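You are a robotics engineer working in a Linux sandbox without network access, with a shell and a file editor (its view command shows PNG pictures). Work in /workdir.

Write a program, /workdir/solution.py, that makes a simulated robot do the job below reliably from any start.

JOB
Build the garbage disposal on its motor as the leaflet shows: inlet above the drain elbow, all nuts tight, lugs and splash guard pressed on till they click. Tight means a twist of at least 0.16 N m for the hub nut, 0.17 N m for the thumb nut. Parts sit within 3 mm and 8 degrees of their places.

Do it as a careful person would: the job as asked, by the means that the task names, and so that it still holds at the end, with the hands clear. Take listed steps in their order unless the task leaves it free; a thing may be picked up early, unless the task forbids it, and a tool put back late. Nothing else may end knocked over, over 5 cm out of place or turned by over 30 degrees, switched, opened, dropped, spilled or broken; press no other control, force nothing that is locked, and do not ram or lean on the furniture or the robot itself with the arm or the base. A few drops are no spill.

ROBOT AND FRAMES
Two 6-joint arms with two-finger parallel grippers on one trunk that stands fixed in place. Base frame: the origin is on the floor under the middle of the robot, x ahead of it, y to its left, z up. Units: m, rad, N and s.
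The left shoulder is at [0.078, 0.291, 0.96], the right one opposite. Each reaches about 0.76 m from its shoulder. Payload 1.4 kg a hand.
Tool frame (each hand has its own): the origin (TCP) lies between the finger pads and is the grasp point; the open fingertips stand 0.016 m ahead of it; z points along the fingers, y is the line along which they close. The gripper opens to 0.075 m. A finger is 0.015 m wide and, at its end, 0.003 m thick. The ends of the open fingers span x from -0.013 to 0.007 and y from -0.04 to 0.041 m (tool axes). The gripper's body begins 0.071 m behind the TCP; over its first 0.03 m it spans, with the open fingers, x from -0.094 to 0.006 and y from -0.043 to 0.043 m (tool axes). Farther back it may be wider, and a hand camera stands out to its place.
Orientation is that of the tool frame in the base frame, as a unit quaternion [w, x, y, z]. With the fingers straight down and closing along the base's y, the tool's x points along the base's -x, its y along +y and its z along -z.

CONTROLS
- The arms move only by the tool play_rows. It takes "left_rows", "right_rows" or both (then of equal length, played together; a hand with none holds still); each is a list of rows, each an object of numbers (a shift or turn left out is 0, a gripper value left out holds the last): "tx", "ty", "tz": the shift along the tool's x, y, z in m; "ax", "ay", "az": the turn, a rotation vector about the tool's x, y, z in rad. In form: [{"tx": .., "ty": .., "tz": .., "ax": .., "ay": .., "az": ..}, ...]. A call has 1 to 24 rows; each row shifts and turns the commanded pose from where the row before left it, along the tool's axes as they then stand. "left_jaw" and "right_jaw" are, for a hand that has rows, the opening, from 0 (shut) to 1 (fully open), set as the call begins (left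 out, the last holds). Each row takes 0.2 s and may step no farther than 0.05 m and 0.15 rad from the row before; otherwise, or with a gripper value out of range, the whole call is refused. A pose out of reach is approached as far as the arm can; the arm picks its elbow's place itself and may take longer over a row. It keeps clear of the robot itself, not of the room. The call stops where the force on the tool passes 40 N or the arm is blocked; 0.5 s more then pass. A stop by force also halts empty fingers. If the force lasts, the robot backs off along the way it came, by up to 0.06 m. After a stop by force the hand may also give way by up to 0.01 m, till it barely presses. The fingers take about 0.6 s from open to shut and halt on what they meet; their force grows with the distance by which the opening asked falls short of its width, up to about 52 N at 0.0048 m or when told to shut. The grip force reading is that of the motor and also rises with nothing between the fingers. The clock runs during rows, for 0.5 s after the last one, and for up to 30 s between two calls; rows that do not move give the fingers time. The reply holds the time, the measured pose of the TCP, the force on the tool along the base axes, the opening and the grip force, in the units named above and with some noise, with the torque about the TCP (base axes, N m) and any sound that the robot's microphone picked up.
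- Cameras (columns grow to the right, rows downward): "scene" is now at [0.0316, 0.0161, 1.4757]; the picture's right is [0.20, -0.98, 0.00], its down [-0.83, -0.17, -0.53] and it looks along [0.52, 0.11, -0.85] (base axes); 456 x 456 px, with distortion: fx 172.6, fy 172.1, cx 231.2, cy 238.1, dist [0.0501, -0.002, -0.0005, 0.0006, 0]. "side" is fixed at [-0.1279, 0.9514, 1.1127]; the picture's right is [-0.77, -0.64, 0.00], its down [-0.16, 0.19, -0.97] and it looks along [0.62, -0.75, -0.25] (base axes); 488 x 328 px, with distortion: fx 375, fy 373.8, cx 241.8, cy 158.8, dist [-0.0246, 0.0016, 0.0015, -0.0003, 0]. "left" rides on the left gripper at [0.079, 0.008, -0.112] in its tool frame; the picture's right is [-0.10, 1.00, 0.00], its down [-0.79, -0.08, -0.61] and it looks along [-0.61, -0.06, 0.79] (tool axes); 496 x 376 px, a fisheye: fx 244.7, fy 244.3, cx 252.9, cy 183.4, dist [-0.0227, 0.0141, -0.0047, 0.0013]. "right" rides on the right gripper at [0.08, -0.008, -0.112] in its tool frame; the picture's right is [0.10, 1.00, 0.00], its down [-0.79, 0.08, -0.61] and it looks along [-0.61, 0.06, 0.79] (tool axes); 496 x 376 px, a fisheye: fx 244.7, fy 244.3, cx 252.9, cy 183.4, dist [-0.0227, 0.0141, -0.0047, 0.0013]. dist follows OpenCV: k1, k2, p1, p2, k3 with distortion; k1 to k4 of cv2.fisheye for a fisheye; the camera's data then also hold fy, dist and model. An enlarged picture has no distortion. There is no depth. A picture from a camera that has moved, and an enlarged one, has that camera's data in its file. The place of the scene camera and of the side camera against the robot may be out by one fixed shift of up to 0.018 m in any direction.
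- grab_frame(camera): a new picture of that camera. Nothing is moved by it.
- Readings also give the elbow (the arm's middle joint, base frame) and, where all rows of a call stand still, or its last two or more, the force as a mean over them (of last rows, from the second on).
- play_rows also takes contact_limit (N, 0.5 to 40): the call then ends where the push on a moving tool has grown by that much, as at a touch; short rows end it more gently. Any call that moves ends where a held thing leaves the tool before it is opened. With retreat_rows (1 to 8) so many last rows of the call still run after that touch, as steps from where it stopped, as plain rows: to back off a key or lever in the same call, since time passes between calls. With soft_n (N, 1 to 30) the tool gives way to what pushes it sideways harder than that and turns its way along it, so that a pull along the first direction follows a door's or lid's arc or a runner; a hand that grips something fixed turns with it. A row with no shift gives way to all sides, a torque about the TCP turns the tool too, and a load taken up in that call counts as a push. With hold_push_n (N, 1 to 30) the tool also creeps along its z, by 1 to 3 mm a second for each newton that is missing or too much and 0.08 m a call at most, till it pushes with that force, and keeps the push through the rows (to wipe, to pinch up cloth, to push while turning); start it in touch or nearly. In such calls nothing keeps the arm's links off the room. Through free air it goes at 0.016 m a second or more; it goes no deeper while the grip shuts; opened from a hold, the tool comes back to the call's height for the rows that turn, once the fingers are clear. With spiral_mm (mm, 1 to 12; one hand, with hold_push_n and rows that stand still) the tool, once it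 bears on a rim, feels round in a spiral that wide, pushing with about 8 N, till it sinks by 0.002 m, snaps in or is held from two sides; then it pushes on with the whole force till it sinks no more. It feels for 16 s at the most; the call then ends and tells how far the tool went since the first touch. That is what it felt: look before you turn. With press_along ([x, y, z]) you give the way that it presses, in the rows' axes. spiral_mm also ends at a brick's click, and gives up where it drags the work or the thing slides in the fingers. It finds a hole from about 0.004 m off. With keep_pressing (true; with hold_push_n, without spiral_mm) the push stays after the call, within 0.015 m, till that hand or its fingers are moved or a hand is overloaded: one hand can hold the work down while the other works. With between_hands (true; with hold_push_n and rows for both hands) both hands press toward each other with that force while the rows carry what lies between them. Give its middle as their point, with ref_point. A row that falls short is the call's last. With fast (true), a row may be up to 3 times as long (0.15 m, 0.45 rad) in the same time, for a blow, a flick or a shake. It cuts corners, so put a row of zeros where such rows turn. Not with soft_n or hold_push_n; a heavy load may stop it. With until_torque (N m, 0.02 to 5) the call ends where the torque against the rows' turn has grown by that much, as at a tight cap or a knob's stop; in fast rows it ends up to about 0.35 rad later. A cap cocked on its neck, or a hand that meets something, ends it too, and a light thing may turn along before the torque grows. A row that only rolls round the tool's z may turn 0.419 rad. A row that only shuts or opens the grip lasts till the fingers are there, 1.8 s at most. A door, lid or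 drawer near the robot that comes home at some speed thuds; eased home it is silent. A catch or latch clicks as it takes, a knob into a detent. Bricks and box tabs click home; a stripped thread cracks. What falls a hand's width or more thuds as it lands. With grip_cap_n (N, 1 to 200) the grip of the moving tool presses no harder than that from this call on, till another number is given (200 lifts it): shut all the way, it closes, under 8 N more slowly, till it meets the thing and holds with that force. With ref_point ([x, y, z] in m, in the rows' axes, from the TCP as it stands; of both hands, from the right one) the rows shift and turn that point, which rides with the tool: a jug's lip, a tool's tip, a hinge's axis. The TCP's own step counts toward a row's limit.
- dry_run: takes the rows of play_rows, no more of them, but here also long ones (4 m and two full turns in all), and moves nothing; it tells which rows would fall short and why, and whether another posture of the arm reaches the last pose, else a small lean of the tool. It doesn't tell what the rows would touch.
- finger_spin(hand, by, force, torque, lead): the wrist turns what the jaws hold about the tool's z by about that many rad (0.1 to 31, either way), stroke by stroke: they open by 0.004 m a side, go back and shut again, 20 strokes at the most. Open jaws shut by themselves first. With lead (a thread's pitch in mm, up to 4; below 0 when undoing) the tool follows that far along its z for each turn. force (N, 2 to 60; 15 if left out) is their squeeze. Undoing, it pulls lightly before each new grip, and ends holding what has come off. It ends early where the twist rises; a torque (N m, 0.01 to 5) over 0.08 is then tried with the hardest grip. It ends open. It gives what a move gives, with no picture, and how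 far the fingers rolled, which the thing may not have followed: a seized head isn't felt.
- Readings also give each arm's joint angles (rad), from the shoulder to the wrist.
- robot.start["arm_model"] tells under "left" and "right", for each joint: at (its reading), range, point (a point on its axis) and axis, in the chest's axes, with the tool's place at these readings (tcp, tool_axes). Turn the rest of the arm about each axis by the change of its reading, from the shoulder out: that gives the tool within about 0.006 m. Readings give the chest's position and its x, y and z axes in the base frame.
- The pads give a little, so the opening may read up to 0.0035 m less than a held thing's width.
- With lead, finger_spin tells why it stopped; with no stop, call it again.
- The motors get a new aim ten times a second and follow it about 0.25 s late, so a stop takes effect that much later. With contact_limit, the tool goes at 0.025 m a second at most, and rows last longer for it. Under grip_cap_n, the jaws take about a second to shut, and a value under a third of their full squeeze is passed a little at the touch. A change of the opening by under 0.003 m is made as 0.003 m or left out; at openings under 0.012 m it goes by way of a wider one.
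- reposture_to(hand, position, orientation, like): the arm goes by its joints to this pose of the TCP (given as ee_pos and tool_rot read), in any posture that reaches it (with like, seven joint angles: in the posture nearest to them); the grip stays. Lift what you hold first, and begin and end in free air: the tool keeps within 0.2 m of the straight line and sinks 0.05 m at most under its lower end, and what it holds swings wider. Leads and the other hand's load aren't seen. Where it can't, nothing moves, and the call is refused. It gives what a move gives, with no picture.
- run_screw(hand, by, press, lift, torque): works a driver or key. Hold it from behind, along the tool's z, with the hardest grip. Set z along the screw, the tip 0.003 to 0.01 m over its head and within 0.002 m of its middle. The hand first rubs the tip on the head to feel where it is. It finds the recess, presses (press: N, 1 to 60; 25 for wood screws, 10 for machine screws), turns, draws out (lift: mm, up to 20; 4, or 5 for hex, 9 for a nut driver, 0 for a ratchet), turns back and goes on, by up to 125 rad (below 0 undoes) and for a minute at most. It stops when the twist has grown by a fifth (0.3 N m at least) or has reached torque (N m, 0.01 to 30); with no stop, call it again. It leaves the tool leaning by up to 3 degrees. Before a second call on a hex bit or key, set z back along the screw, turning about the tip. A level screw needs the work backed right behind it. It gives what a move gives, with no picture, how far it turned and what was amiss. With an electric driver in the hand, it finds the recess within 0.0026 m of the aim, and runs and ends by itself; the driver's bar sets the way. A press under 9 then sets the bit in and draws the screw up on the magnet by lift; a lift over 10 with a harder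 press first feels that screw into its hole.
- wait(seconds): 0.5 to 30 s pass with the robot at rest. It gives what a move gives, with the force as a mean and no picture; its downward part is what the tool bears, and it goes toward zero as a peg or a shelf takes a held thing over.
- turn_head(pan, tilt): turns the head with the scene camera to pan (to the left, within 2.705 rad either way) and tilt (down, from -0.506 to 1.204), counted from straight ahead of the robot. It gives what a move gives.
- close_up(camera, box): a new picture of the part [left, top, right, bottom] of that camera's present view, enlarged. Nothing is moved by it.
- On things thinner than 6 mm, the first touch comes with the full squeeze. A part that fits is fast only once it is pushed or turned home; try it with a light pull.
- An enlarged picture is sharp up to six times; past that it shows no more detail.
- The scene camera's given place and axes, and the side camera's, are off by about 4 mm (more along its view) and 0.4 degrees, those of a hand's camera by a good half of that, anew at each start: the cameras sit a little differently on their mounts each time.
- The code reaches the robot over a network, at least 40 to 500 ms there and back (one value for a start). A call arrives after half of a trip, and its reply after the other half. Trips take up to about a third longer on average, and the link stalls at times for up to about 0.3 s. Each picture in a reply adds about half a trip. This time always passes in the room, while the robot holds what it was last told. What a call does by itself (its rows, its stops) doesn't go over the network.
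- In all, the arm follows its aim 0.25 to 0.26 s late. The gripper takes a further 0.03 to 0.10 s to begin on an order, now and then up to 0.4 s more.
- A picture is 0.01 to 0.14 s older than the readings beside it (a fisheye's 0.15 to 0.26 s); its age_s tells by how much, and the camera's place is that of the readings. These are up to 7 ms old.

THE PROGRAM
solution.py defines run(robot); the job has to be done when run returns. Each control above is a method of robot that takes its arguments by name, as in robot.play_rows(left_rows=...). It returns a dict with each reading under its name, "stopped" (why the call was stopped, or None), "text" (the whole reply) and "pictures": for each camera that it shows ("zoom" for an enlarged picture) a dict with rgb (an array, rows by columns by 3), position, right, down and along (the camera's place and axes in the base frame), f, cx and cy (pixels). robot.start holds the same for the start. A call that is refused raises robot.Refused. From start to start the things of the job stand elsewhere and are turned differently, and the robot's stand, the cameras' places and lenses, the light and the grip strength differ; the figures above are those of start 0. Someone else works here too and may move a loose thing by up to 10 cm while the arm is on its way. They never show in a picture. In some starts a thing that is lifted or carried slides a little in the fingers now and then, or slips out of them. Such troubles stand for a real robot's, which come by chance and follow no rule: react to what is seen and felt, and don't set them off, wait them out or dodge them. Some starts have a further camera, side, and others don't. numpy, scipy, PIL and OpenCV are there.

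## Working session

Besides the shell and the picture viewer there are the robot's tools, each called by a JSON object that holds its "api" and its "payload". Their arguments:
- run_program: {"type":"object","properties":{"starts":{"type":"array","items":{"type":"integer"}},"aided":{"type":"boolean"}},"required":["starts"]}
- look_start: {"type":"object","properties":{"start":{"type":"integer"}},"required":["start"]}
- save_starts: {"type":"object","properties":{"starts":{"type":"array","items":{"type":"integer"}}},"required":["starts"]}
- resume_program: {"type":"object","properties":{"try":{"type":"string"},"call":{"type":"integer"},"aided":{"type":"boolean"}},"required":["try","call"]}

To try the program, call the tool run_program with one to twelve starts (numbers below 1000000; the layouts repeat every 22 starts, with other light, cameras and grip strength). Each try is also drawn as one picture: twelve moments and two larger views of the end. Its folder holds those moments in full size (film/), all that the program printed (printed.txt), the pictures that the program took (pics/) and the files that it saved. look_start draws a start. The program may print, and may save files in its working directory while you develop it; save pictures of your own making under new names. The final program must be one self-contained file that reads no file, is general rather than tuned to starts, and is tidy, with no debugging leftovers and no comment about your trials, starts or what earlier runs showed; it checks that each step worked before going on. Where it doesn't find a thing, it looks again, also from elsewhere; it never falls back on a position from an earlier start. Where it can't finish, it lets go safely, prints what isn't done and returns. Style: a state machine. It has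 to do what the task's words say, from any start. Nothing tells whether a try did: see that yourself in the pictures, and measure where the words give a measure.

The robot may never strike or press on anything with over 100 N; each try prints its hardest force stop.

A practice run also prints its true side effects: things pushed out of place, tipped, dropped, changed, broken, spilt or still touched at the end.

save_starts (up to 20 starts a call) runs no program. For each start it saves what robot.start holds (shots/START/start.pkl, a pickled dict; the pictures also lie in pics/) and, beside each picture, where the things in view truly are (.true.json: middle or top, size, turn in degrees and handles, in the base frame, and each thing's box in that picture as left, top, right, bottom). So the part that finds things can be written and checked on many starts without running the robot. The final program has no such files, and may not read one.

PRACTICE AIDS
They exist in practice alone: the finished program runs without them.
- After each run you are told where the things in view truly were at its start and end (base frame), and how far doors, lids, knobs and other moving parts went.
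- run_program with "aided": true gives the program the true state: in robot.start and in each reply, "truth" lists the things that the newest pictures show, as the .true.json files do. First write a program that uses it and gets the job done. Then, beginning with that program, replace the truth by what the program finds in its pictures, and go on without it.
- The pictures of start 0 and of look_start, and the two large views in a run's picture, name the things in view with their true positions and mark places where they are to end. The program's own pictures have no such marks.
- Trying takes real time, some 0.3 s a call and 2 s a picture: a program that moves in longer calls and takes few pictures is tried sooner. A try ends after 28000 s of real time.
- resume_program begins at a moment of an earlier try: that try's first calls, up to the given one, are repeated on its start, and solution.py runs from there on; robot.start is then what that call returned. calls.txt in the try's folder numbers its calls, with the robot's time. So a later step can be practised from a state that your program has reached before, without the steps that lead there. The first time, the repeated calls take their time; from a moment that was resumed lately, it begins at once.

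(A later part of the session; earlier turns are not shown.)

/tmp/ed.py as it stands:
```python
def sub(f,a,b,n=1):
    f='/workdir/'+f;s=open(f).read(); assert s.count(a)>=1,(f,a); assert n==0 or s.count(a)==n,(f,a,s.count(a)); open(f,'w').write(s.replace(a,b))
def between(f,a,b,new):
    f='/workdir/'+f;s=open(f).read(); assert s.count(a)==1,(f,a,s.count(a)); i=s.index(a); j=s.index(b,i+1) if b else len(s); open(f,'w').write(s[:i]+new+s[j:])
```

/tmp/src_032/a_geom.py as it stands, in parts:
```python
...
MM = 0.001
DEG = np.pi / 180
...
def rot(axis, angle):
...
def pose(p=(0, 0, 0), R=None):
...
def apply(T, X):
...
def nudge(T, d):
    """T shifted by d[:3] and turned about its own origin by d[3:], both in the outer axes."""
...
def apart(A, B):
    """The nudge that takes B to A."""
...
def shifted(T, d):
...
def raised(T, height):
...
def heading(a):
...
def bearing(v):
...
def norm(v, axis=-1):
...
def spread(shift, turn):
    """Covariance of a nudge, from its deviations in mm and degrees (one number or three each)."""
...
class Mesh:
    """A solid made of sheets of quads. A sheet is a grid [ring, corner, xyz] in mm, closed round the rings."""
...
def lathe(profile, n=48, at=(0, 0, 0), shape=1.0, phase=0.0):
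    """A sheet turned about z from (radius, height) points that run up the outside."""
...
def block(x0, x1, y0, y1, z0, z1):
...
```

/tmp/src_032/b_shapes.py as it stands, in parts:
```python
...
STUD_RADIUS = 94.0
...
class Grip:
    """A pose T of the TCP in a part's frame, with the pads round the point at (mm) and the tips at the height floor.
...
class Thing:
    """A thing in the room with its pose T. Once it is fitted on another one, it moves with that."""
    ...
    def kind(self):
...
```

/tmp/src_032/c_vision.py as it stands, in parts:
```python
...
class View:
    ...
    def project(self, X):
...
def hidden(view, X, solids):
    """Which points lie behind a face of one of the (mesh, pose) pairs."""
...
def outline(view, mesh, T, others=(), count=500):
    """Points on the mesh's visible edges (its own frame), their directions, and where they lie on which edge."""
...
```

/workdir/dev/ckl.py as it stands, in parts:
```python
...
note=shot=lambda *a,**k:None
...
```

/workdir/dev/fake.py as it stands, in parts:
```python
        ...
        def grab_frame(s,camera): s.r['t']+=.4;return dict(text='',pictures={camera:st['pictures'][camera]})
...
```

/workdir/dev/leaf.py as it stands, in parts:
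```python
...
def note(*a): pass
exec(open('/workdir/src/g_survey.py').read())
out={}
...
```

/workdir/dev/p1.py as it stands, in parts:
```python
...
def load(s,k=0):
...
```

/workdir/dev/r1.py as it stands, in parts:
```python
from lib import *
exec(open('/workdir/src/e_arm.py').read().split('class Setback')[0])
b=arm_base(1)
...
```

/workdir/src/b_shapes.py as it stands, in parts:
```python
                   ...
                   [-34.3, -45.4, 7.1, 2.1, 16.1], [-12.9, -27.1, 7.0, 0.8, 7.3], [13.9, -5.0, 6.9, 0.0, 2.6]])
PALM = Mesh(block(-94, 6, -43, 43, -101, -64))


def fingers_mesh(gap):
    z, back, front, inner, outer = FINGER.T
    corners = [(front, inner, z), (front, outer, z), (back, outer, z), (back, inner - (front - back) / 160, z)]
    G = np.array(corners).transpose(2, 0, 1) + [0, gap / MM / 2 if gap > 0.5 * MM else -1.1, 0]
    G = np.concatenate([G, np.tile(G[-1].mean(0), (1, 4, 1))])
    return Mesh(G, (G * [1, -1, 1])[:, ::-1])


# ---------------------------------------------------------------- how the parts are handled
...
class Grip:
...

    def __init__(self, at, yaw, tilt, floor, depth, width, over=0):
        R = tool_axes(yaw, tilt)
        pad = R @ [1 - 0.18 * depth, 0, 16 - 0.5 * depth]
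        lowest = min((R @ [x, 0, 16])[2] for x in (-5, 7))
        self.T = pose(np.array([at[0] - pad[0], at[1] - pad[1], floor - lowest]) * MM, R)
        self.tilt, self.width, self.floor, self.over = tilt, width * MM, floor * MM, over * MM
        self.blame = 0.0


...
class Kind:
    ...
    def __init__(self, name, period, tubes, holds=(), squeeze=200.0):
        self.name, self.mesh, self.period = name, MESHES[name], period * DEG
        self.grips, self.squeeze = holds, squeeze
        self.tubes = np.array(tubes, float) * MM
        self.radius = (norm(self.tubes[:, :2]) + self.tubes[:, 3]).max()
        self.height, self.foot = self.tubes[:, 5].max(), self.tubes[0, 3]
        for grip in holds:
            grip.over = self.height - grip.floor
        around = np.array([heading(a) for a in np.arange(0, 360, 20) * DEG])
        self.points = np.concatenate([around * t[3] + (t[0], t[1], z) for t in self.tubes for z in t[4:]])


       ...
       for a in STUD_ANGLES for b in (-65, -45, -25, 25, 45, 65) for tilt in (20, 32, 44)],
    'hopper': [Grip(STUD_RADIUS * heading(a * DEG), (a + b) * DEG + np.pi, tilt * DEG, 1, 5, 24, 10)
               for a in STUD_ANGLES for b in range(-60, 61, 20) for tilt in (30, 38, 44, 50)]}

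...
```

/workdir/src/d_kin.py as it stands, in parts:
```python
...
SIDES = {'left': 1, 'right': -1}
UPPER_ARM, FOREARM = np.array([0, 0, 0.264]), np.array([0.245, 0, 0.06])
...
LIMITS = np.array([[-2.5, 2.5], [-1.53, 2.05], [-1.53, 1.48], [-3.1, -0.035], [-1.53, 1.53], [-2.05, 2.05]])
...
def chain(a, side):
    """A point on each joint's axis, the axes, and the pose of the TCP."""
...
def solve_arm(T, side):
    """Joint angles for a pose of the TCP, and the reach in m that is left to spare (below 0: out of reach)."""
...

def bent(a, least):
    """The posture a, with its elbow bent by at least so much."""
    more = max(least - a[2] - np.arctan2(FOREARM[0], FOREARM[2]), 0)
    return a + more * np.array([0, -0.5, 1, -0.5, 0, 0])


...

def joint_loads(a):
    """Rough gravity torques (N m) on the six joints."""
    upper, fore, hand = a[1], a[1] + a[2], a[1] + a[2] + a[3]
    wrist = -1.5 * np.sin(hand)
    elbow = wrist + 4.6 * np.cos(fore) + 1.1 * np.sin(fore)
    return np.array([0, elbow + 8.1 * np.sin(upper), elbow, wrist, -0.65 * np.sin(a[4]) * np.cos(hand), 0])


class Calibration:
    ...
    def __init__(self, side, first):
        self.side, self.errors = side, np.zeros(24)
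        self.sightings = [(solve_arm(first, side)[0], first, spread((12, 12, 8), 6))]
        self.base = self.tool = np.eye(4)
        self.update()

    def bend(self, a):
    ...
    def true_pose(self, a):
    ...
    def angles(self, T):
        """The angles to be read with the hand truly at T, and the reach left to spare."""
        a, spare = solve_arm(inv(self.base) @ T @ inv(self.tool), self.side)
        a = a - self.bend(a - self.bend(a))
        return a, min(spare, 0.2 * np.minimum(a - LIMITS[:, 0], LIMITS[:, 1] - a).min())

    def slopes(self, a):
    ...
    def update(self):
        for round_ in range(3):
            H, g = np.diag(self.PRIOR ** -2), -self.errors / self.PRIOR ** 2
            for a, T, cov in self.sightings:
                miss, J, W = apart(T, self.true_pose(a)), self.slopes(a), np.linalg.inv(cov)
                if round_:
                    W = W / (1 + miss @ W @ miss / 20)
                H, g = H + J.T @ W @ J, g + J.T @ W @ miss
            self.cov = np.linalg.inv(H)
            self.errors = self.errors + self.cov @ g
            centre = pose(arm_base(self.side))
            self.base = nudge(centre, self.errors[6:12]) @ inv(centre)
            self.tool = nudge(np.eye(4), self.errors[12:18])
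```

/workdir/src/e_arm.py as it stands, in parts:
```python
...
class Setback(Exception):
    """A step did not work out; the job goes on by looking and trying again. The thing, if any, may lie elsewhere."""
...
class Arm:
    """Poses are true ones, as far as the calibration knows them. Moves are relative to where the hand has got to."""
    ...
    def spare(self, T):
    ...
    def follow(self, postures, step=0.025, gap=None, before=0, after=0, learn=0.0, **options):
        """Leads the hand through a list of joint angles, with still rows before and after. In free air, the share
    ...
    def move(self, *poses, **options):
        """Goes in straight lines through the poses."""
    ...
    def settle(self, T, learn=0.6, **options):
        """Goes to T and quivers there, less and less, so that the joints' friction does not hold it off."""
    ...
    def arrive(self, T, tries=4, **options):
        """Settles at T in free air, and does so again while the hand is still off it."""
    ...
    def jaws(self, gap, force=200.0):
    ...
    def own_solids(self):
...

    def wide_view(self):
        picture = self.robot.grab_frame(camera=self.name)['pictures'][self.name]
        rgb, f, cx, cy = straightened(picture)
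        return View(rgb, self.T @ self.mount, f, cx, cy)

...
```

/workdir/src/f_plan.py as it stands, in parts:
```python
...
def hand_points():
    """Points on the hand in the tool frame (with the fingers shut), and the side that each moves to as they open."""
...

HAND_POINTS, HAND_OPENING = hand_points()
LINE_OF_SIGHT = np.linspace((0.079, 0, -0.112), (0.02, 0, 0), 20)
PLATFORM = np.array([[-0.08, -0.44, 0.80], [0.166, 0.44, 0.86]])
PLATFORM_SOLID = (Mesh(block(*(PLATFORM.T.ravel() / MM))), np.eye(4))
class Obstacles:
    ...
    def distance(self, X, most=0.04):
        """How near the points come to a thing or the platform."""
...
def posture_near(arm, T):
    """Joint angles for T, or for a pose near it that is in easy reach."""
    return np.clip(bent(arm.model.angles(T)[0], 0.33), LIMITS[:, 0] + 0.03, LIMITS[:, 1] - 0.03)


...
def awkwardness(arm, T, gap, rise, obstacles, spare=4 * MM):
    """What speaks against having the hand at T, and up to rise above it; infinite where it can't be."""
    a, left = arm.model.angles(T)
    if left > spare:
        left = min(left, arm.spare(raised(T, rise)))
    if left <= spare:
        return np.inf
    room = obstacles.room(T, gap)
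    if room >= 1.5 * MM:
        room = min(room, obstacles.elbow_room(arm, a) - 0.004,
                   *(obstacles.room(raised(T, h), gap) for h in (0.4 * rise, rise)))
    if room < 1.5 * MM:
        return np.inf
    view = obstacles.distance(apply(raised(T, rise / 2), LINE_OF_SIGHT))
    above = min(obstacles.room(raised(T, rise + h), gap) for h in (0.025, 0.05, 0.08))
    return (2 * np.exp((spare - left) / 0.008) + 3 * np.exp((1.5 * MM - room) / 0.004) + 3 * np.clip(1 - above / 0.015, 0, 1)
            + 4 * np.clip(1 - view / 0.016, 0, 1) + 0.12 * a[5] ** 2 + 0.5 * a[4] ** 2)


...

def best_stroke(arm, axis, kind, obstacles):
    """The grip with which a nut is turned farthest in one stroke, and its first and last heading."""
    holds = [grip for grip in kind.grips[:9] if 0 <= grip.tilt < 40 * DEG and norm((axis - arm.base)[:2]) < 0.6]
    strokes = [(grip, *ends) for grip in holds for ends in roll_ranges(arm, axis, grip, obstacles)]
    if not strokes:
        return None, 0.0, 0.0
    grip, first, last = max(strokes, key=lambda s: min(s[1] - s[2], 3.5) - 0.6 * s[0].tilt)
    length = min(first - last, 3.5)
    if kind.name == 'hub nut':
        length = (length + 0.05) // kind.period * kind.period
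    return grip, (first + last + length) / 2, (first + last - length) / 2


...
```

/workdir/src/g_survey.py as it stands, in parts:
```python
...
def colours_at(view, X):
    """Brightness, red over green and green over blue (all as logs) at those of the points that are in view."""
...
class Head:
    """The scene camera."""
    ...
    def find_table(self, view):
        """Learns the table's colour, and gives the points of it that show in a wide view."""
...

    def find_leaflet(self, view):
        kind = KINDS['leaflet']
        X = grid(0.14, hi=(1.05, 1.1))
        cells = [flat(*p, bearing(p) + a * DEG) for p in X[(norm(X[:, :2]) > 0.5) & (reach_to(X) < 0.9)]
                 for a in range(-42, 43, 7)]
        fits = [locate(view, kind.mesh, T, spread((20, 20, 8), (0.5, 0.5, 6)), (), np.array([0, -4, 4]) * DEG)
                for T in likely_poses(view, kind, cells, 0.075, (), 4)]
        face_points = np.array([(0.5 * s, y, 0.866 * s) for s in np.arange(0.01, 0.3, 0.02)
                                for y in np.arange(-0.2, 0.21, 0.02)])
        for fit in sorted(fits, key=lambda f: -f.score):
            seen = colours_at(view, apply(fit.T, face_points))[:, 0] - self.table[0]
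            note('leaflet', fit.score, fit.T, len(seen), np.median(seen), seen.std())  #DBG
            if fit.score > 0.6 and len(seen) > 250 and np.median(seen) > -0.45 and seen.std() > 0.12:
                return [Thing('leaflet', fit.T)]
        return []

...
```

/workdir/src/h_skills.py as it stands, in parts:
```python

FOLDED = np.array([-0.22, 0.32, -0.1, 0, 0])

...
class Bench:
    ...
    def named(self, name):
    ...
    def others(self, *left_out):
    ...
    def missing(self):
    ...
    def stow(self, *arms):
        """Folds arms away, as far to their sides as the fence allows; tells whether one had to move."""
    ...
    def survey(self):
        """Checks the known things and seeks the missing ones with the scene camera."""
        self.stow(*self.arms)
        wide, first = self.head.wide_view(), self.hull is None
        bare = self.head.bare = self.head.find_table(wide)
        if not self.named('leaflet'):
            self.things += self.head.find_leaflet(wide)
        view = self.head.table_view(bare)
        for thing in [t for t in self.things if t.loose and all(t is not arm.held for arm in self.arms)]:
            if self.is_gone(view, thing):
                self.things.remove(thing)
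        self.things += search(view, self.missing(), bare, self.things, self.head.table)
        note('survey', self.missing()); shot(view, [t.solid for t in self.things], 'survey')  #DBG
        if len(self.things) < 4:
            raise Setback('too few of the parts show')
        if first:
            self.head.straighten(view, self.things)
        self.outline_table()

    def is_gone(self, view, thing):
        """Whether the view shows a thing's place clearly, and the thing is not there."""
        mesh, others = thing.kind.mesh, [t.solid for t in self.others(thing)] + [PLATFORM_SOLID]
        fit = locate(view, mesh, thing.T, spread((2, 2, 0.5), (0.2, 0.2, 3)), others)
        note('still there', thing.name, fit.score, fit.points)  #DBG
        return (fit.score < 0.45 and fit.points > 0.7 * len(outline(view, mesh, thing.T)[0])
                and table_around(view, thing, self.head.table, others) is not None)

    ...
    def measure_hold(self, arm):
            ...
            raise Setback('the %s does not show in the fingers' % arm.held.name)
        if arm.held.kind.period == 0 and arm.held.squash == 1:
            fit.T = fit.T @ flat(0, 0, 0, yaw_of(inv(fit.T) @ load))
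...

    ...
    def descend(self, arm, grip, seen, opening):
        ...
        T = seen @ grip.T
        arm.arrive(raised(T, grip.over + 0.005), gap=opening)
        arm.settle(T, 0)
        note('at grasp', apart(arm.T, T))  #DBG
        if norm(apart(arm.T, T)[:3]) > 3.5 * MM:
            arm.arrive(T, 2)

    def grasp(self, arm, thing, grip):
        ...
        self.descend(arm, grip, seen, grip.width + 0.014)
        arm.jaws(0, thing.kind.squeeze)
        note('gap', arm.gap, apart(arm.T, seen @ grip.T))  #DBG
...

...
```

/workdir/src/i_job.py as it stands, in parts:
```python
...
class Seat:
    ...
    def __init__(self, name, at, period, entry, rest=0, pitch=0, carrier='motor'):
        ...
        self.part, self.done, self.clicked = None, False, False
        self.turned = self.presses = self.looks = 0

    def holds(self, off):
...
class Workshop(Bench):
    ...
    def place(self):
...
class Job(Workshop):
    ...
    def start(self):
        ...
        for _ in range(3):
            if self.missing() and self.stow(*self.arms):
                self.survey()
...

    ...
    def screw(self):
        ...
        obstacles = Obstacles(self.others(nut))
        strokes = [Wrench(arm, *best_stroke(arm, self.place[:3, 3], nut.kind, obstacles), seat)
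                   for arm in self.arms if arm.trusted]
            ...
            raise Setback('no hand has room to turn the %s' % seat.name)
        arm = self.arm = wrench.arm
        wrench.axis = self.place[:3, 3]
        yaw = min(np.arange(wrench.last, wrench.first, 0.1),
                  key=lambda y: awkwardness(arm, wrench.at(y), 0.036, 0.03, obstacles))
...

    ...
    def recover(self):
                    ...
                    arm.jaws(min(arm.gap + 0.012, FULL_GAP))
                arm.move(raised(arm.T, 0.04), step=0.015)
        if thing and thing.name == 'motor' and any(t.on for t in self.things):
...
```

```bash
cd /workdir; cat > /tmp/e1.py <<'EOF'
exec(open('/tmp/ed.py').read())
# B: physical reach
between('src/d_kin.py', 'def bent(a, least):', 'def joint_loads(a):', '''def eased(a, bend, margin):
    """The posture a, with its elbow bent by at least so much and its joints a margin off their ends."""
    more = max(bend - a[2] - np.arctan2(FOREARM[0], FOREARM[2]), 0)
    return np.clip(a + more * np.array([0, -0.5, 1, -0.5, 0, 0]), LIMITS[:, 0] + margin, LIMITS[:, 1] - margin)


def within_reach(T, side, bend=0.15, margin=0.008):
    """T, or a pose near it that neither stretches the arm nor brings a joint to its end."""
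    return chain(eased(solve_arm(T, side)[0], bend, margin), side)[2]


''')
sub('src/d_kin.py', '''        self.base = self.tool = np.eye(4)
''', '''        self.base = self.tool = np.eye(4)
        self.offset = np.zeros(3)
''')
sub('src/d_kin.py', '''        """The angles to be read with the hand truly at T, and the reach left to spare."""''',
'''        """The angles to be read with the hand truly at T, and the reach left to spare, as read and in truth."""''')
sub('src/d_kin.py', '''        return a, min(spare, 0.2 * np.minimum(a - LIMITS[:, 0], LIMITS[:, 1] - a).min())
''', '''        return a, min(spare, solve_arm(shifted(T, -self.offset), self.side)[1],
                      0.2 * np.minimum(a - LIMITS[:, 0], LIMITS[:, 1] - a).min())
''')
sub('src/d_kin.py', '''            self.tool = nudge(np.eye(4), self.errors[12:18])
''', '''            self.tool = nudge(np.eye(4), self.errors[12:18])
        a, first, _ = self.sightings[0]
        self.offset = apart(self.true_pose(a), first)[:3]
''')
sub('src/f_plan.py', '''    return np.clip(bent(arm.model.angles(T)[0], 0.33), LIMITS[:, 0] + 0.03, LIMITS[:, 1] - 0.03)
''', '''    T = shifted(within_reach(shifted(T, -arm.model.offset), arm.side, 0.33, 0.03), arm.model.offset)
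    return eased(arm.model.angles(T)[0], 0.33, 0.03)
''')
sub('src/h_skills.py', 'FOLDED = np.array([-0.22, 0.32, -0.1, 0, 0])', 'FOLDED = np.array([-0.22, 0.36, -0.18, 0, 0])')
sub('src/i_job.py', "                arm.move(raised(arm.T, 0.04), step=0.015)", "                arm.follow([posture_near(arm, raised(arm.T, 0.04))], 0.015)")
# C: hopper's ear
sub('src/b_shapes.py', '''    def __init__(self, at, yaw, tilt, floor, depth, width, over=0):''', '''    def __init__(self, at, yaw, tilt, floor, depth, width, over=0, squeeze=200.0):''')
sub('src/b_shapes.py', '''        self.blame = 0.0
''', '''        self.squeeze, self.blame = squeeze, 0.0
''')
sub('src/b_shapes.py', '''        self.grips, self.squeeze = holds, squeeze
''', '''        self.grips = holds
''')
sub('src/b_shapes.py', '''            grip.over = self.height - grip.floor
''', '''            grip.over, grip.squeeze = self.height - grip.floor, squeeze
''')
sub('src/b_shapes.py', '''    'hopper': [Grip(STUD_RADIUS * heading(a * DEG), (a + b) * DEG + np.pi, tilt * DEG, 1, 5, 24, 10)
''', '''    'hopper': [Grip(STUD_RADIUS * heading(a * DEG) - 6 * heading((a + b) * DEG), (a + b) * DEG + np.pi, tilt * DEG,
                    1, 5, 24, 10, 11.0)
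''')
sub('src/h_skills.py', 'arm.jaws(0, thing.kind.squeeze)', 'arm.jaws(0, grip.squeeze)')
# D: room for the hand's body
sub('src/f_plan.py', '''HAND_POINTS, HAND_OPENING = hand_points()
''', '''HAND_POINTS, HAND_OPENING = hand_points()
BODY_POINTS = HAND_POINTS[HAND_POINTS[:, 2] < -0.06]
''')
sub('src/f_plan.py', '''    return (2 * np.exp((spare - left) / 0.008) + 3 * np.exp((1.5 * MM - room) / 0.004) + 3 * np.clip(1 - above / 0.015, 0, 1)
            + 4 * np.clip(1 - view / 0.016, 0, 1) + 0.12 * a[5] ** 2 + 0.5 * a[4] ** 2)
''', '''    body = obstacles.distance(apply(T, BODY_POINTS))
    cramped = np.clip(1 - np.array([above, view, body]) / (0.015, 0.016, 0.022), 0, 1) @ (3, 4, 2.5)
    return (2 * np.exp((spare - left) / 0.008) + 3 * np.exp((1.5 * MM - room) / 0.004) + cramped
            + 0.12 * a[5] ** 2 + 0.5 * a[4] ** 2)
''')
sub('src/h_skills.py', '''        arm.arrive(raised(T, grip.over + 0.005), gap=opening)
        arm.settle(T, 0)
''', '''        arm.arrive(raised(T, grip.over + 0.005), gap=opening)
        if norm(apart(arm.T, T)[:2]) > 6 * MM:
            raise Setback('the %s arm does not get over its grip' % arm.name)
        arm.settle(T, 0)
''')
# E: narrower strokes after a setback
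sub('src/f_plan.py', '''def best_stroke(arm, axis, kind, obstacles):
    """The grip with which a nut is turned farthest in one stroke, and its first and last heading."""''',
'''def best_stroke(arm, axis, kind, obstacles, trim):
    """The grip with which a nut is turned farthest in one stroke, and its first and last heading. The stroke is
    shortened by trim, as far as it can spare that."""''')
sub('src/f_plan.py', '''min(s[1] - s[2], 3.5) - 0.6 * s[0].tilt)
    length = min(first - last, 3.5)
''', '''min(s[1] - s[2], 3.5) - 0.6 * s[0].tilt - 0.2 * s[0].blame)
    length = min(first - last, 3.5, max(first - last - trim, 1.1))
''')
sub('src/i_job.py', "        self.turned = self.presses = self.looks = 0\n", "        self.turned = self.presses = self.looks = self.wrenches = 0\n")
sub('src/i_job.py', "best_stroke(arm, self.place[:3, 3], nut.kind, obstacles), seat)", "best_stroke(arm, self.place[:3, 3], nut.kind, obstacles, 0.4 * seat.wrenches), seat)")
sub('src/i_job.py', '''        arm = self.arm = wrench.arm
''', '''        arm = self.arm = wrench.arm
        seat.wrenches += 1
''')
# F
sub('src/h_skills.py', "if arm.held.kind.period == 0 and arm.held.squash == 1:", "if arm.held.kind.period == 0:")
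# A: the arms hide things from the scene camera
sub('src/b_shapes.py', '''PALM = Mesh(block(-94, 6, -43, 43, -101, -64))
''', '''PALM = Mesh(block(-94, 6, -43, 43, -101, -64))
HAND_CAMERA = Mesh(block(0, 105, -30, 30, -140, -95))


def rod(start, end, radius):
    """A (mesh, pose) pair: a rod with rounded ends."""
    way, r = end - start, radius / MM
    length = norm(way) / MM
    R = rot(2, bearing(way)) @ rot(1, np.arctan2(norm(way[:2]), way[2]))
    return Mesh(lathe([(0, -r), (r, -r / 2), (r, length + r / 2), (0, length + r)], 8)), pose(start, R)
''')
sub('src/e_arm.py', '''    def wide_view(self):
        picture = self.robot.grab_frame(camera=self.name)''', '''    def bulk(self):
        """The whole arm, roughly, as it hides things from the scene camera."""
        T = self.T
        joints = [*apply(self.model.base, chain(self.angles, self.side)[0][1:5]), apply(T, (-0.044, 0, -0.1))]
        return [rod(a, b, 0.05) for a, b in zip(joints, joints[1:])] + self.own_solids() + [(HAND_CAMERA, T)]

    def wide_view(self):
        picture = self.robot.grab_frame(camera=self.name)''')
sub('src/g_survey.py', "    def find_leaflet(self, view):", "    def find_leaflet(self, view, hiding):")
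sub('src/g_survey.py', "spread((20, 20, 8), (0.5, 0.5, 6)), (), np.array([0, -4, 4]) * DEG)", "spread((20, 20, 8), (0.5, 0.5, 6)), hiding, np.array([0, -4, 4]) * DEG)")
between('src/g_survey.py', "            seen = colours_at(view, apply(fit.T, face_points))", "                return [Thing('leaflet', fit.T)]", '''            X = apply(fit.T, face_points)
            seen = colours_at(view, X[~hidden(view, X, hiding)])[:, 0] - self.table[0]
            note('leaflet', fit.score, fit.points, fit.T, len(seen), np.median(seen), seen.std())  #DBG
            if fit.score > 0.8 and len(seen) > 150 and np.median(seen) > -0.45 and seen.std() > 0.12:
''')
sub('src/h_skills.py', '''        wide, first = self.head.wide_view(), self.hull is None
''', '''        wide, first = self.head.wide_view(), self.hull is None
        hiding = [solid for arm in self.arms for solid in arm.bulk()]
''')
sub('src/h_skills.py', "self.head.find_leaflet(wide)", "self.head.find_leaflet(wide, hiding)")
sub('src/h_skills.py', "if self.is_gone(view, thing):", "if self.is_gone(view, thing, hiding):")
sub('src/h_skills.py', "def is_gone(self, view, thing):", "def is_gone(self, view, thing, hiding):")
sub('src/h_skills.py', "[t.solid for t in self.others(thing)] + [PLATFORM_SOLID]", "[t.solid for t in self.others(thing)] + hiding")
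sub('src/i_job.py', "            if self.missing() and self.stow(*self.arms):", "            if (self.missing() or not self.named('leaflet')) and self.stow(*self.arms):")
EOF
python3 /tmp/e1.py && ./build.sh dev; grep -n "bent(" src/*.py; cat dev/p1.py | head -60; cat dev/harness.py; cat dev/ckl.py
```

```text
import os,glob
os.environ['OMP_NUM_THREADS']=os.environ['OPENBLAS_NUM_THREADS']='1'
for _f in sorted(glob.glob('/workdir/src/*.py')): exec(compile(open(_f).read(),_f,'exec'))
note=shot=lambda *a,**k:None
import pickle,sys
class A(Arm):
    def __init__(s,name):
        s.name,s.side=name,SIDES[name];s.base=arm_base(s.side);s.trusted=True
        s.model=Calibration(s.side,pose((.29,.157*s.side,1.027),FINGERS_DOWN))
def load(s,k=0):
    d=pickle.load(open(f'/tmp/fk/{s}/first.pkl','rb'));return [Thing(n,T) for n,T in d[k]],d[2],[A('left'),A('right')]


# ================================================================ development harness
import pickle, json, os, sys, time, glob, traceback
np.set_printoptions(precision=2, suppress=True, linewidth=200)
CFG = json.load(open('/workdir/dev/cfg.json'))
LOG = open('log.txt', 'w', buffering=1)
CLOCK = {'t': 0.0, 'n': 0, 'real': time.time(), 'truth': None}
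def _fmt(x):
    if isinstance(x, np.ndarray) and x.shape == (6,): return '[' + ' '.join('%.1f' % v for v in x[:3] * 1e3) + ' | ' + ' '.join('%.1f' % v for v in x[3:] / DEG) + ']'
    if isinstance(x, np.ndarray) and x.shape == (4, 4): return '(%.1f %.1f %.1f y%.0f l%.1f)' % (*(x[:3, 3] * 1e3), yaw_of(x) / DEG, lean_of(x) / DEG)
    if isinstance(x, np.ndarray) and x.ndim == 1 and len(x) <= 3: return '[' + ' '.join('%.1f' % v for v in x * 1e3) + ']'
    if isinstance(x, tuple): return ' '.join(map(_fmt, x))
    if isinstance(x, (float, np.floating)): return '%.3g' % x
    return str(x)
def note(*a): print('%d %.0f' % (CLOCK['n'], CLOCK['t']), *map(_fmt, a), file=LOG)
def shot(view, items, tag, others=()):
    if CFG.get('fake'): return
    im = (255 * (view.rgb[..., ::-1] / 255.) ** .6).astype(np.uint8)
    for n, (m, T) in enumerate(items):
        try: X = outline(view, m, T, [it for j, it in enumerate(items) if j != n] + list(others), 250)[0]
        except Exception: continue
        for u in view.project(apply(T, X)):
            cv2.circle(im, (int(round(u[0] * 16)), int(round(u[1] * 16))), 11, [(0, 0, 255), (0, 200, 0), (255, 255, 0), (255, 0, 255)][n % 4], -1, cv2.LINE_AA, 4)
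    os.makedirs('ov', exist_ok=True)
    cv2.imwrite('ov/%04d_%s.jpg' % (CLOCK['n'], tag.replace(' ', '')), im)
    if CFG.get('keep'): pickle.dump(dict(rgb=view.rgb, T=view.T, f=view.f, c=view.c, items=[T for m, T in items], tag=tag, truth=CLOCK['truth'], others=[(next((k for k, v in MESHES.items() if v is m), 'palm' if m is PALM else 'platform' if m is PLATFORM_SOLID[0] else float(2 * (m.ends[0, 0, 1] - .0039))), T) for m, T in others]), open('ov/%04d_%s.pkl' % (CLOCK['n'], tag.replace(' ', '')), 'wb'))
class Spy:
    def __init__(s, robot): s.robot = robot; s.start = robot.start; s.Refused = robot.Refused; CLOCK['t'] = robot.start['t']; CLOCK['truth'] = robot.start.get('truth'); s.calls = open('spy.txt', 'w', buffering=1)
    def __getattr__(s, name):
        def call(**kw):
            r = getattr(s.robot, name)(**kw); CLOCK['n'] += 1; CLOCK['t'] = r.get('t', CLOCK['t'])
            if r.get('truth'): CLOCK['truth'] = r['truth']
            print(CLOCK['n'], name, {k: (len(v) if k.endswith('rows') else v) for k, v in kw.items()}, '\n   ', r['text'].replace('\n', '; '), file=s.calls)
            if r.get('stopped'): note('STOPPED', r['stopped'][:160])
            return r
        return call
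KIND = {'disposal motor': 'motor', 'shaft seal': 'seal', 'chamber gasket': 'gasket', 'disposal hopper': 'hopper', 'disposal stopper': 'stopper', 'swivel lug': 'lug'}
def tkind(t): return KIND.get(t['name'], t['name'])
def tpose(t):
    k = tkind(t); y = np.radians(t['yaw']); o = np.array({'motor': (11, 0), 'hopper': (-13.5, 0), 'mounting ring': (0, -2.5)}.get(k, (0, 0)) + (0,)) * MM
    c = np.array(t['centre']) - rot(2, y) @ o
    return flat(c[0], c[1], t['foot_top_z'][0], y + (30 * DEG if k == 'mounting ring' else 0))
def truth_of(name): return [(t['centre'], t['foot_top_z'], t['yaw'], t['tilt']) for t in CLOCK['truth'] or [] if tkind(t) == name]
class _P(pickle.Pickler):
    def persistent_id(s, o):
        if isinstance(o, Spy): return ('robot',)
        if isinstance(o, type) and o.__module__ == Arm.__module__: return ('cls', o.__name__)
        if isinstance(o, Kind): return ('kind', o.name)
def checkpoint(job, state):
    note('==', state.__name__, job.seat and job.seat.name, 'real %.0f cpu %.0f' % (time.time() - CLOCK['real'], time.process_time()))
    if CFG.get('fake'): return
    os.makedirs('ck', exist_ok=True)
    tr, job.trouble = job.trouble, job.trouble and (str(job.trouble), job.trouble.thing)
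    with open('ck/%04d_%s.pkl' % (CLOCK['n'], state.__name__), 'wb') as f: _P(f).dump((job, state.__name__))
    job.trouble = tr
def restore(spy, src, n):
    CLOCK['n'] = n
    class U(pickle.Unpickler):
        def persistent_load(s, k): return spy if k[0] == 'robot' else KINDS[k[1]] if k[0] == 'kind' else globals()[k[1]]
    job, state = U(open(sorted(glob.glob('/workdir/runs/%s/ck/%04d_%s.pkl' % (src, n, CFG.get('state', '*'))), key=os.path.getmtime)[0], 'rb')).load()
    job.trouble = job.trouble and Setback(*job.trouble)
    return job, state
def run(robot):
    spy = Spy(robot)
    if CFG.get('resume'): job, state = restore(spy, *CFG['resume'])
    else: job, state = Job(spy), 'start'
    if 'hook' in globals(): state = hook(job, state) or state
    job.run(getattr(job, state))
import os,glob,sys,pickle
os.environ['OMP_NUM_THREADS']=os.environ['OPENBLAS_NUM_THREADS']='1'
for _f in sorted(glob.glob('/workdir/src/*.py')): exec(compile(open(_f).read(),_f,'exec'))
note=shot=lambda *a,**k:None
np.set_printoptions(precision=3,suppress=True,linewidth=200)
def ck(run,n=None,state='*'):
    class U(pickle.Unpickler):
        def persistent_load(s,k): return None if k[0]=='robot' else KINDS[k[1]] if k[0]=='kind' else globals()[k[1]]
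    fs=sorted(glob.glob('/workdir/runs/%s/ck/%s_%s.pkl'%(run,'*' if n is None else '%04d'%n,state)),key=os.path.getmtime)
    return U(open(fs[-1 if n is None else 0],'rb')).load()[0]
```

```bash
cd /workdir; cat > dev/t_leaf.py <<'EOF'
exec(open('/workdir/dev/p1.py').read())
import json
class R: pass
notes=[]
note=lambda *a: notes.append(a)
for s in map(int,sys.argv[1:]):
    r=R(); r.start=pickle.load(open(f'/workdir/shots/{s}/start.pkl','rb'))
    r.grab_frame=lambda camera: r.start
    h=Head(r); arms=[Arm(r,n) for n in SIDES]; w=h.wide_view(); h.find_table(w)
    hid=[x for a in arms for x in a.bulk()]
    notes.clear(); f=h.find_leaflet(w,hid)
    print(s,len(f),[(round(n[1],2),n[2],n[4]) for n in notes if n[0]=='leaflet'])
    if s in (0,17):
        im=w.rgb[...,::-1].copy()
        for m,T in hid+[t.solid for t in f]:
            try: X=outline(w,m,T)[0]
            except Exception as e: continue
            for u in w.project(apply(T,X)): cv2.circle(im,(int(u[0]),int(u[1])),1,(0,0,255),-1)
        cv2.imwrite(f'/tmp/leaf{s}.png',im)
EOF
(python3 dev/t_leaf.py $(seq 0 10) > /tmp/l1.txt &  python3 dev/t_leaf.py $(seq 11 21) > /tmp/l2.txt; wait); cat /tmp/l1.txt /tmp/l2.txt; python3 -c "
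import cv2,numpy as np
cv2.imwrite('/workdir/view/a.jpg',np.hstack([cv2.imread('/tmp/leaf0.png'),cv2.imread('/tmp/leaf17.png')]))"
```

```text
0 0 [(np.float64(0.96), 169, 141), (np.float64(0.67), 86, 71), (np.float64(0.63), 88, 63), (np.float64(0.01), 70, 23)]
1 1 [(np.float64(0.98), 312, 315)]
2 1 [(np.float64(0.99), 346, 315)]
3 1 [(np.float64(0.96), 134, 281)]
4 1 [(np.float64(0.99), 160, 228)]
5 0 [(np.float64(0.98), 186, 104), (0.0, 0, 17), (0.0, 0, 37), (0.0, 0, 37)]
6 1 [(np.float64(1.0), 52, 27), (np.float64(1.0), 53, 27), (np.float64(0.98), 190, 315)]
7 1 [(np.float64(0.98), 204, 315)]
8 1 [(np.float64(0.98), 150, 225)]
9 1 [(np.float64(0.99), 251, 315)]
10 1 [(np.float64(0.99), 245, 315)]
11 1 [(np.float64(0.97), 207, 315)]
12 1 [(np.float64(0.99), 241, 315)]
13 1 [(np.float64(0.97), 174, 160)]
14 1 [(np.float64(0.99), 341, 315)]
15 1 [(np.float64(0.95), 286, 315)]
16 1 [(np.float64(0.94), 276, 315)]
17 0 [(np.float64(0.7), 75, 30), (np.float64(0.66), 217, 265), (np.float64(0.5), 100, 52), (0.0, 0, 1)]
18 0 [(np.float64(0.94), 159, 125), (np.float64(0.67), 289, 315), (np.float64(0.38), 242, 218), (0.0, 0, 0)]
19 0 [(np.float64(0.88), 158, 114), (np.float64(0.68), 258, 315), (np.float64(0.55), 195, 278), (np.float64(0.22), 94, 128)]
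20 1 [(np.float64(0.96), 149, 154)]
21 1 [(np.float64(0.94), 23, 0), (np.float64(0.91), 143, 159)]
numpy/_core/fromnumeric.py:3860: RuntimeWarning: Mean of empty slice.
  return _methods._mean(a, axis=axis, dtype=dtype,
numpy/_core/_methods.py:144: RuntimeWarning: invalid value encountered in divide
  ret = ret.dtype.type(ret / rcount)
numpy/_core/_methods.py:222: RuntimeWarning: Degrees of freedom <= 0 for slice
  ret = _var(a, axis=axis, dtype=dtype, out=out, ddof=ddof,
numpy/_core/_methods.py:180: RuntimeWarning: invalid value encountered in divide
  arrmean = um.true_divide(arrmean, div, out=arrmean,
numpy/_core/_methods.py:214: RuntimeWarning: invalid value encountered in divide
  ret = ret.dtype.type(ret / rcount)
```

View /workdir/view/a.jpg

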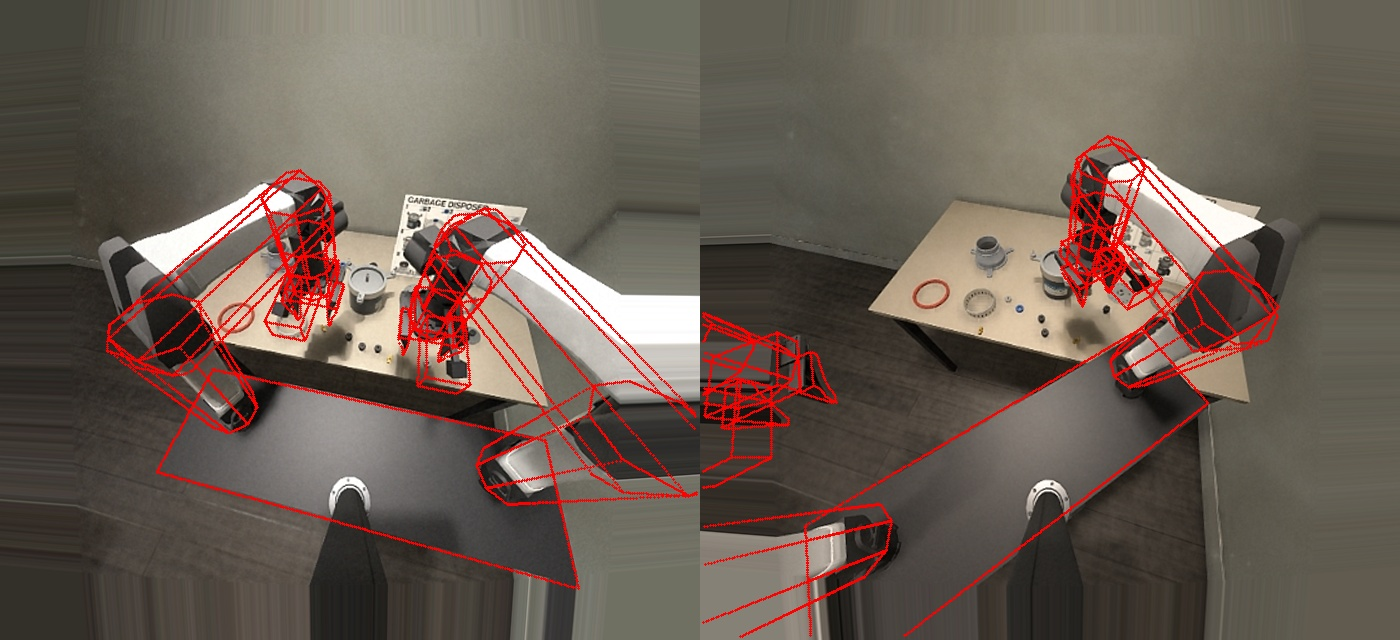

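```bash
cd /workdir; cat > /tmp/e1.py <<'EOF'
exec(open('/tmp/ed.py').read())
sub('src/e_arm.py', "[rod(a, b, 0.05) for a, b in zip(joints, joints[1:])]", "[*map(rod, joints, joints[1:], (0.06, 0.07, 0.05, 0.05))]")
sub('src/g_survey.py', "len(seen) > 150 and", "len(seen) > 100 and")
EOF
python3 /tmp/e1.py && ./build.sh dev; grep '==' runs/035_start28/log.txt | awk 'NR%6==1' | head -30; tail -3 runs/035_start28/log.txt; grep -c close_up runs/035_start28/spy.txt; grep -c grab_frame runs/035_start28/spy.txt;  grep -c play_rows runs/035_start28/spy.txt; time python3 dev/fake.py all 2>&1 | tail -30
```

```text
0 0 == start None real 0 cpu 1
58 90 == make_room seal real 182 cpu 29
102 157 == make_room seal real 307 cpu 35
129 197 == choose seal real 394 cpu 40
159 239 == plan lug real 494 cpu 44
185 275 == fetch lug real 576 cpu 52
232 350 == insert hub nut real 752 cpu 59
291 486 == choose hub nut real 1052 cpu 62
316 520 == plan gasket real 1131 cpu 67
344 555 == pull hopper real 1217 cpu 71
383 607 == fetch hopper real 1324 cpu 74
423 664 == insert thumb nut real 1447 cpu 80
480 791 == choose thumb nut real 1830 cpu 84
512 836 == run_down thumb nut real 1923 cpu 88
570 972 == insert thumb nut real 2265 cpu 91
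625 1097 == choose thumb nut real 2715 cpu 94
655 1148 == recover mounting ring real 2818 cpu 98
691 1192 == inspect mounting ring real 2934 cpu 104
710 1224 == fetch splash guard real 3011 cpu 109
753 1286 == plan stopper real 3170 cpu 115
803 1351 == finish None real 3349 cpu 122
805 1357 travel left 16 (71.4 487.5 1011.7 y68 l176.3) [-2.6 -1.5 -2.6 | 0.2 0.8 -0.2]
806 1358 END []
213
50
543
0: t=1059 cpu=28 tow left 126 (560 64 y-5) (392.4 52.9 y6) [] | aside 5 | pulls 1 | wr r3.14 l3.5 l3.5 r3 | lh16 l33 lh30 s27 | lift 15 | rev 0 | hopper 10.8 left 50 2.5 False | END []
1: t=1018 cpu=26 tow left 126 (545 100 y-90) (388.4 39.2 y-101) [] | aside 3 | pulls 1 | wr l3.14 r2.6 l3.5 r3.5 | lh30 lh26 s26 | lift 15 | rev 0 | hopper 8.03 left 22 2.2 False | END []
2: t=958 cpu=34 tow left 126 (495 350 y-90) (472.4 344.3 y-99) [] | aside 2 | pulls 1 | wr l3.14 l1.8 l3.2 l3.5 | lh30 lh38 s28 | lift 15 | rev 0 | lug 5.33 left 8 5.3 True | lug None left 50 10 False | hopper None left 50 3.3 False | END []
3: t=1019 cpu=33 tow left 126 (609.7 75.2 y20) (415.2 38.6 y8) [] | aside 2 | pulls 2 | wr l3.14 l3.4 r3.5 r2.6 | lh26 l25 lh27 s22 | lift 15 | rev 0 | lug 6.31 left 15 6.3 True | hopper None None | END []
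4: t=989 cpu=25 tow left 126 (588.8 71 y-94) (346.9 148 y-148) [] | aside 2 | pulls 1 | wr l3.14 l3.5 l3.5 l3.5 | lh41 lh20 l48 s48 | lift 15 | rev 0 | END []
5: t=1001 cpu=25 tow left 126 (631.3 210.5 y13) (403.4 113.3 y26) [] | aside 2 | pulls 1 | wr l3.14 l3.5 r3.5 l1.5 | lh21 l33 lh33 s29 | lift 15 | rev 1 | hopper 4.79 left 30 4.8 True | END []
6: t=1056 cpu=34 tow left 141 (660 179.2 y176) (440.1 317 y-144) [] | aside 5 | pulls 2 | wr l3.14 l3.5 l2.4 l3.5 | lh43 lh33 s33 | lift 15 | rev 0 | lug 5.32 left 8 5.3 True | hopper None None | hopper 14.9 left 44 2.6 False | mounting ring None right 30 4.2 False | splash guard None right 15 3.4 False | END []
7: t=1095 cpu=31 tow right 126 (545 150 y-90) (402 -18.8 y-65) [] | aside 4 | pulls 1 | wr r3.14 r0.8 l3.5 r3.5 | lh34 lh17 l25 s24 | lift 15 | rev 1 | lug 6.86 right 30 6.9 True | hopper 10.4 left 38 2.7 False | END []
8: t=1009 cpu=28 tow right 126 (585.7 85.5 y167) (387.6 -63.3 y154) [] | aside 3 | pulls 1 | wr r3.14 r3.5 r3.2 l3.5 | lh20 l40 lh22 l32 s32 | lift 15 | rev 0 | lug 5.03 left -12 5 True | hopper 10.7 left 38 2.6 False | END []
9: t=961 cpu=35 tow left 126 (595.9 253.7 y-171) (481.1 286.6 y-130) [] | aside 3 | pulls 1 | wr l3.14 l2.8 l2.2 l3.5 | lh30 lh25 l37 s27 | lift 15 | rev 0 | lug 5.4 left 8 5.4 True | mounting ring 6.81 right 22 4.1 False | END []
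10: t=1030 cpu=30 tow left 126 (535 97 y-90) (383.2 88.6 y-123) [] | aside 4 | pulls 1 | wr l3.14 r3 l3.5 r3.4 | lh33 lh36 s33 | lift 15 | rev 0 | hopper None left 30 2.2 False | END []
11: t=1013 cpu=44 tow left 126 (495.2 308 y-91) (457.7 244.1 y-60) [] | aside 3 | pulls 1 | wr l3.14 l0.9 l3.5 l3.5 | lh25 l27 lh16 l36 s27 | lift 15 | rev 1 | lug 5.63 left 15 5.6 True | hopper 12.3 left 50 2.5 False | thumb nut 5.35 left 38 5.3 True | mounting ring None right 22 4.4 False | END []
12: t=1006 cpu=31 tow left 126 (557.5 206.1 y98) (442.2 345.8 y62) [] | aside 3 | pulls 1 | wr l3.14 l3.5 l3.5 l1.4 | lh30 lh40 s29 | lift 15 | rev 1 | lug 5.39 left 8 5.4 True | mounting ring None right 15 4.3 False | splash guard None right 15 3.4 False | END []
13: t=1088 cpu=38 tow left 141 (627.8 93.1 y170) (385.2 119.6 y103) [] | aside 6 | pulls 1 | wr l3.14 l3.5 r3.5 l3.5 | lh36 lh37 s36 | lift 15 | rev 0 | END []
14: t=913 cpu=22 tow left 126 (451.6 287 y-88) (450.9 307 y-88) [] | aside 0 | pulls 1 | wr l3.14 l1.3 l3.5 l3.5 | lh30 lh40 s28 | lift 15 | rev 0 | lug 5.36 left 8 5.4 True | END []
15: t=857 cpu=22 aside 0 | pulls 0 | wr l3.14 l3.5 l3.5 l3.5 | lh25 l38 lh17 l48 s39 | lift  | rev 0 | lug 6.44 left 22 6.4 True | lug 5.45 left 38 5.5 True | END []
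16: t=1052 cpu=36 tow right 126 (382.6 -13.4 y-103) (394.6 -33.3 y-112) [] | aside 5 | pulls 2 | wr r3.14 r3 l2.8 r3.5 | lh29 lh25 l25 s24 | lift 15 | rev 0 | lug 7.17 right 15 7.2 True | hopper 5.52 left 38 2.7 False | END []
17: t=996 cpu=22 aside 2 | pulls 1 | wr r3.14 r2.2 r0.9 r3.5 | lh29 lh25 l26 s26 | lift 1 | rev 1 | lug 5.99 right 15 6 True | gasket None left 50 7.4 False | hopper None None | stopper None right -12 2.9 False | END []
18: t=920 cpu=28 tow right 126 (491 -149 y-90) (455.6 -165.4 y-94) [] | aside 1 | pulls 1 | wr r3.14 r2.4 r3 r3.5 | lh26 lh15 l38 s29 | lift 15 | rev 0 | lug 5.92 right 15 5.9 True | lug 8.98 right 44 9 True | hopper None left 22 2.4 False | END []
19: t=1117 cpu=31 tow left 126 (418.7 80.7 y-128) (413.2 86.7 y-137) [] | aside 5 | pulls 3 | wr l3.14 r1.9 l2.6 l3.5 | lh17 l32 lh31 s27 | lift 15 | rev 0 | lug 5.99 left 22 6 True | hopper None None | mounting ring 7.93 right 22 4.6 False | END []
20: t=1072 cpu=25 tow right 126 (557.6 83 y-88) (412.6 20.1 y-99) [] | aside 4 | pulls 1 | wr l3.14 r1.2 l3.5 l3.5 | lh31 lh31 s28 | lift 15 | rev 0 | lug 10.2 left 50 8.3 False | lug 10.1 left 50 8.4 False | END []
21: t=953 cpu=27 aside 2 | pulls 0 | wr r3.14 r3 r1.1 r3.5 | lh16 l37 lh30 s27 | lift  | rev 0 | lug 8.62 right 8 8.6 True | gasket None left 38 7 False | hopper 15.4 right 50 6.3 False | END []
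real	5m33.900s
user	10m37.852s
sys	0m6.426s
```

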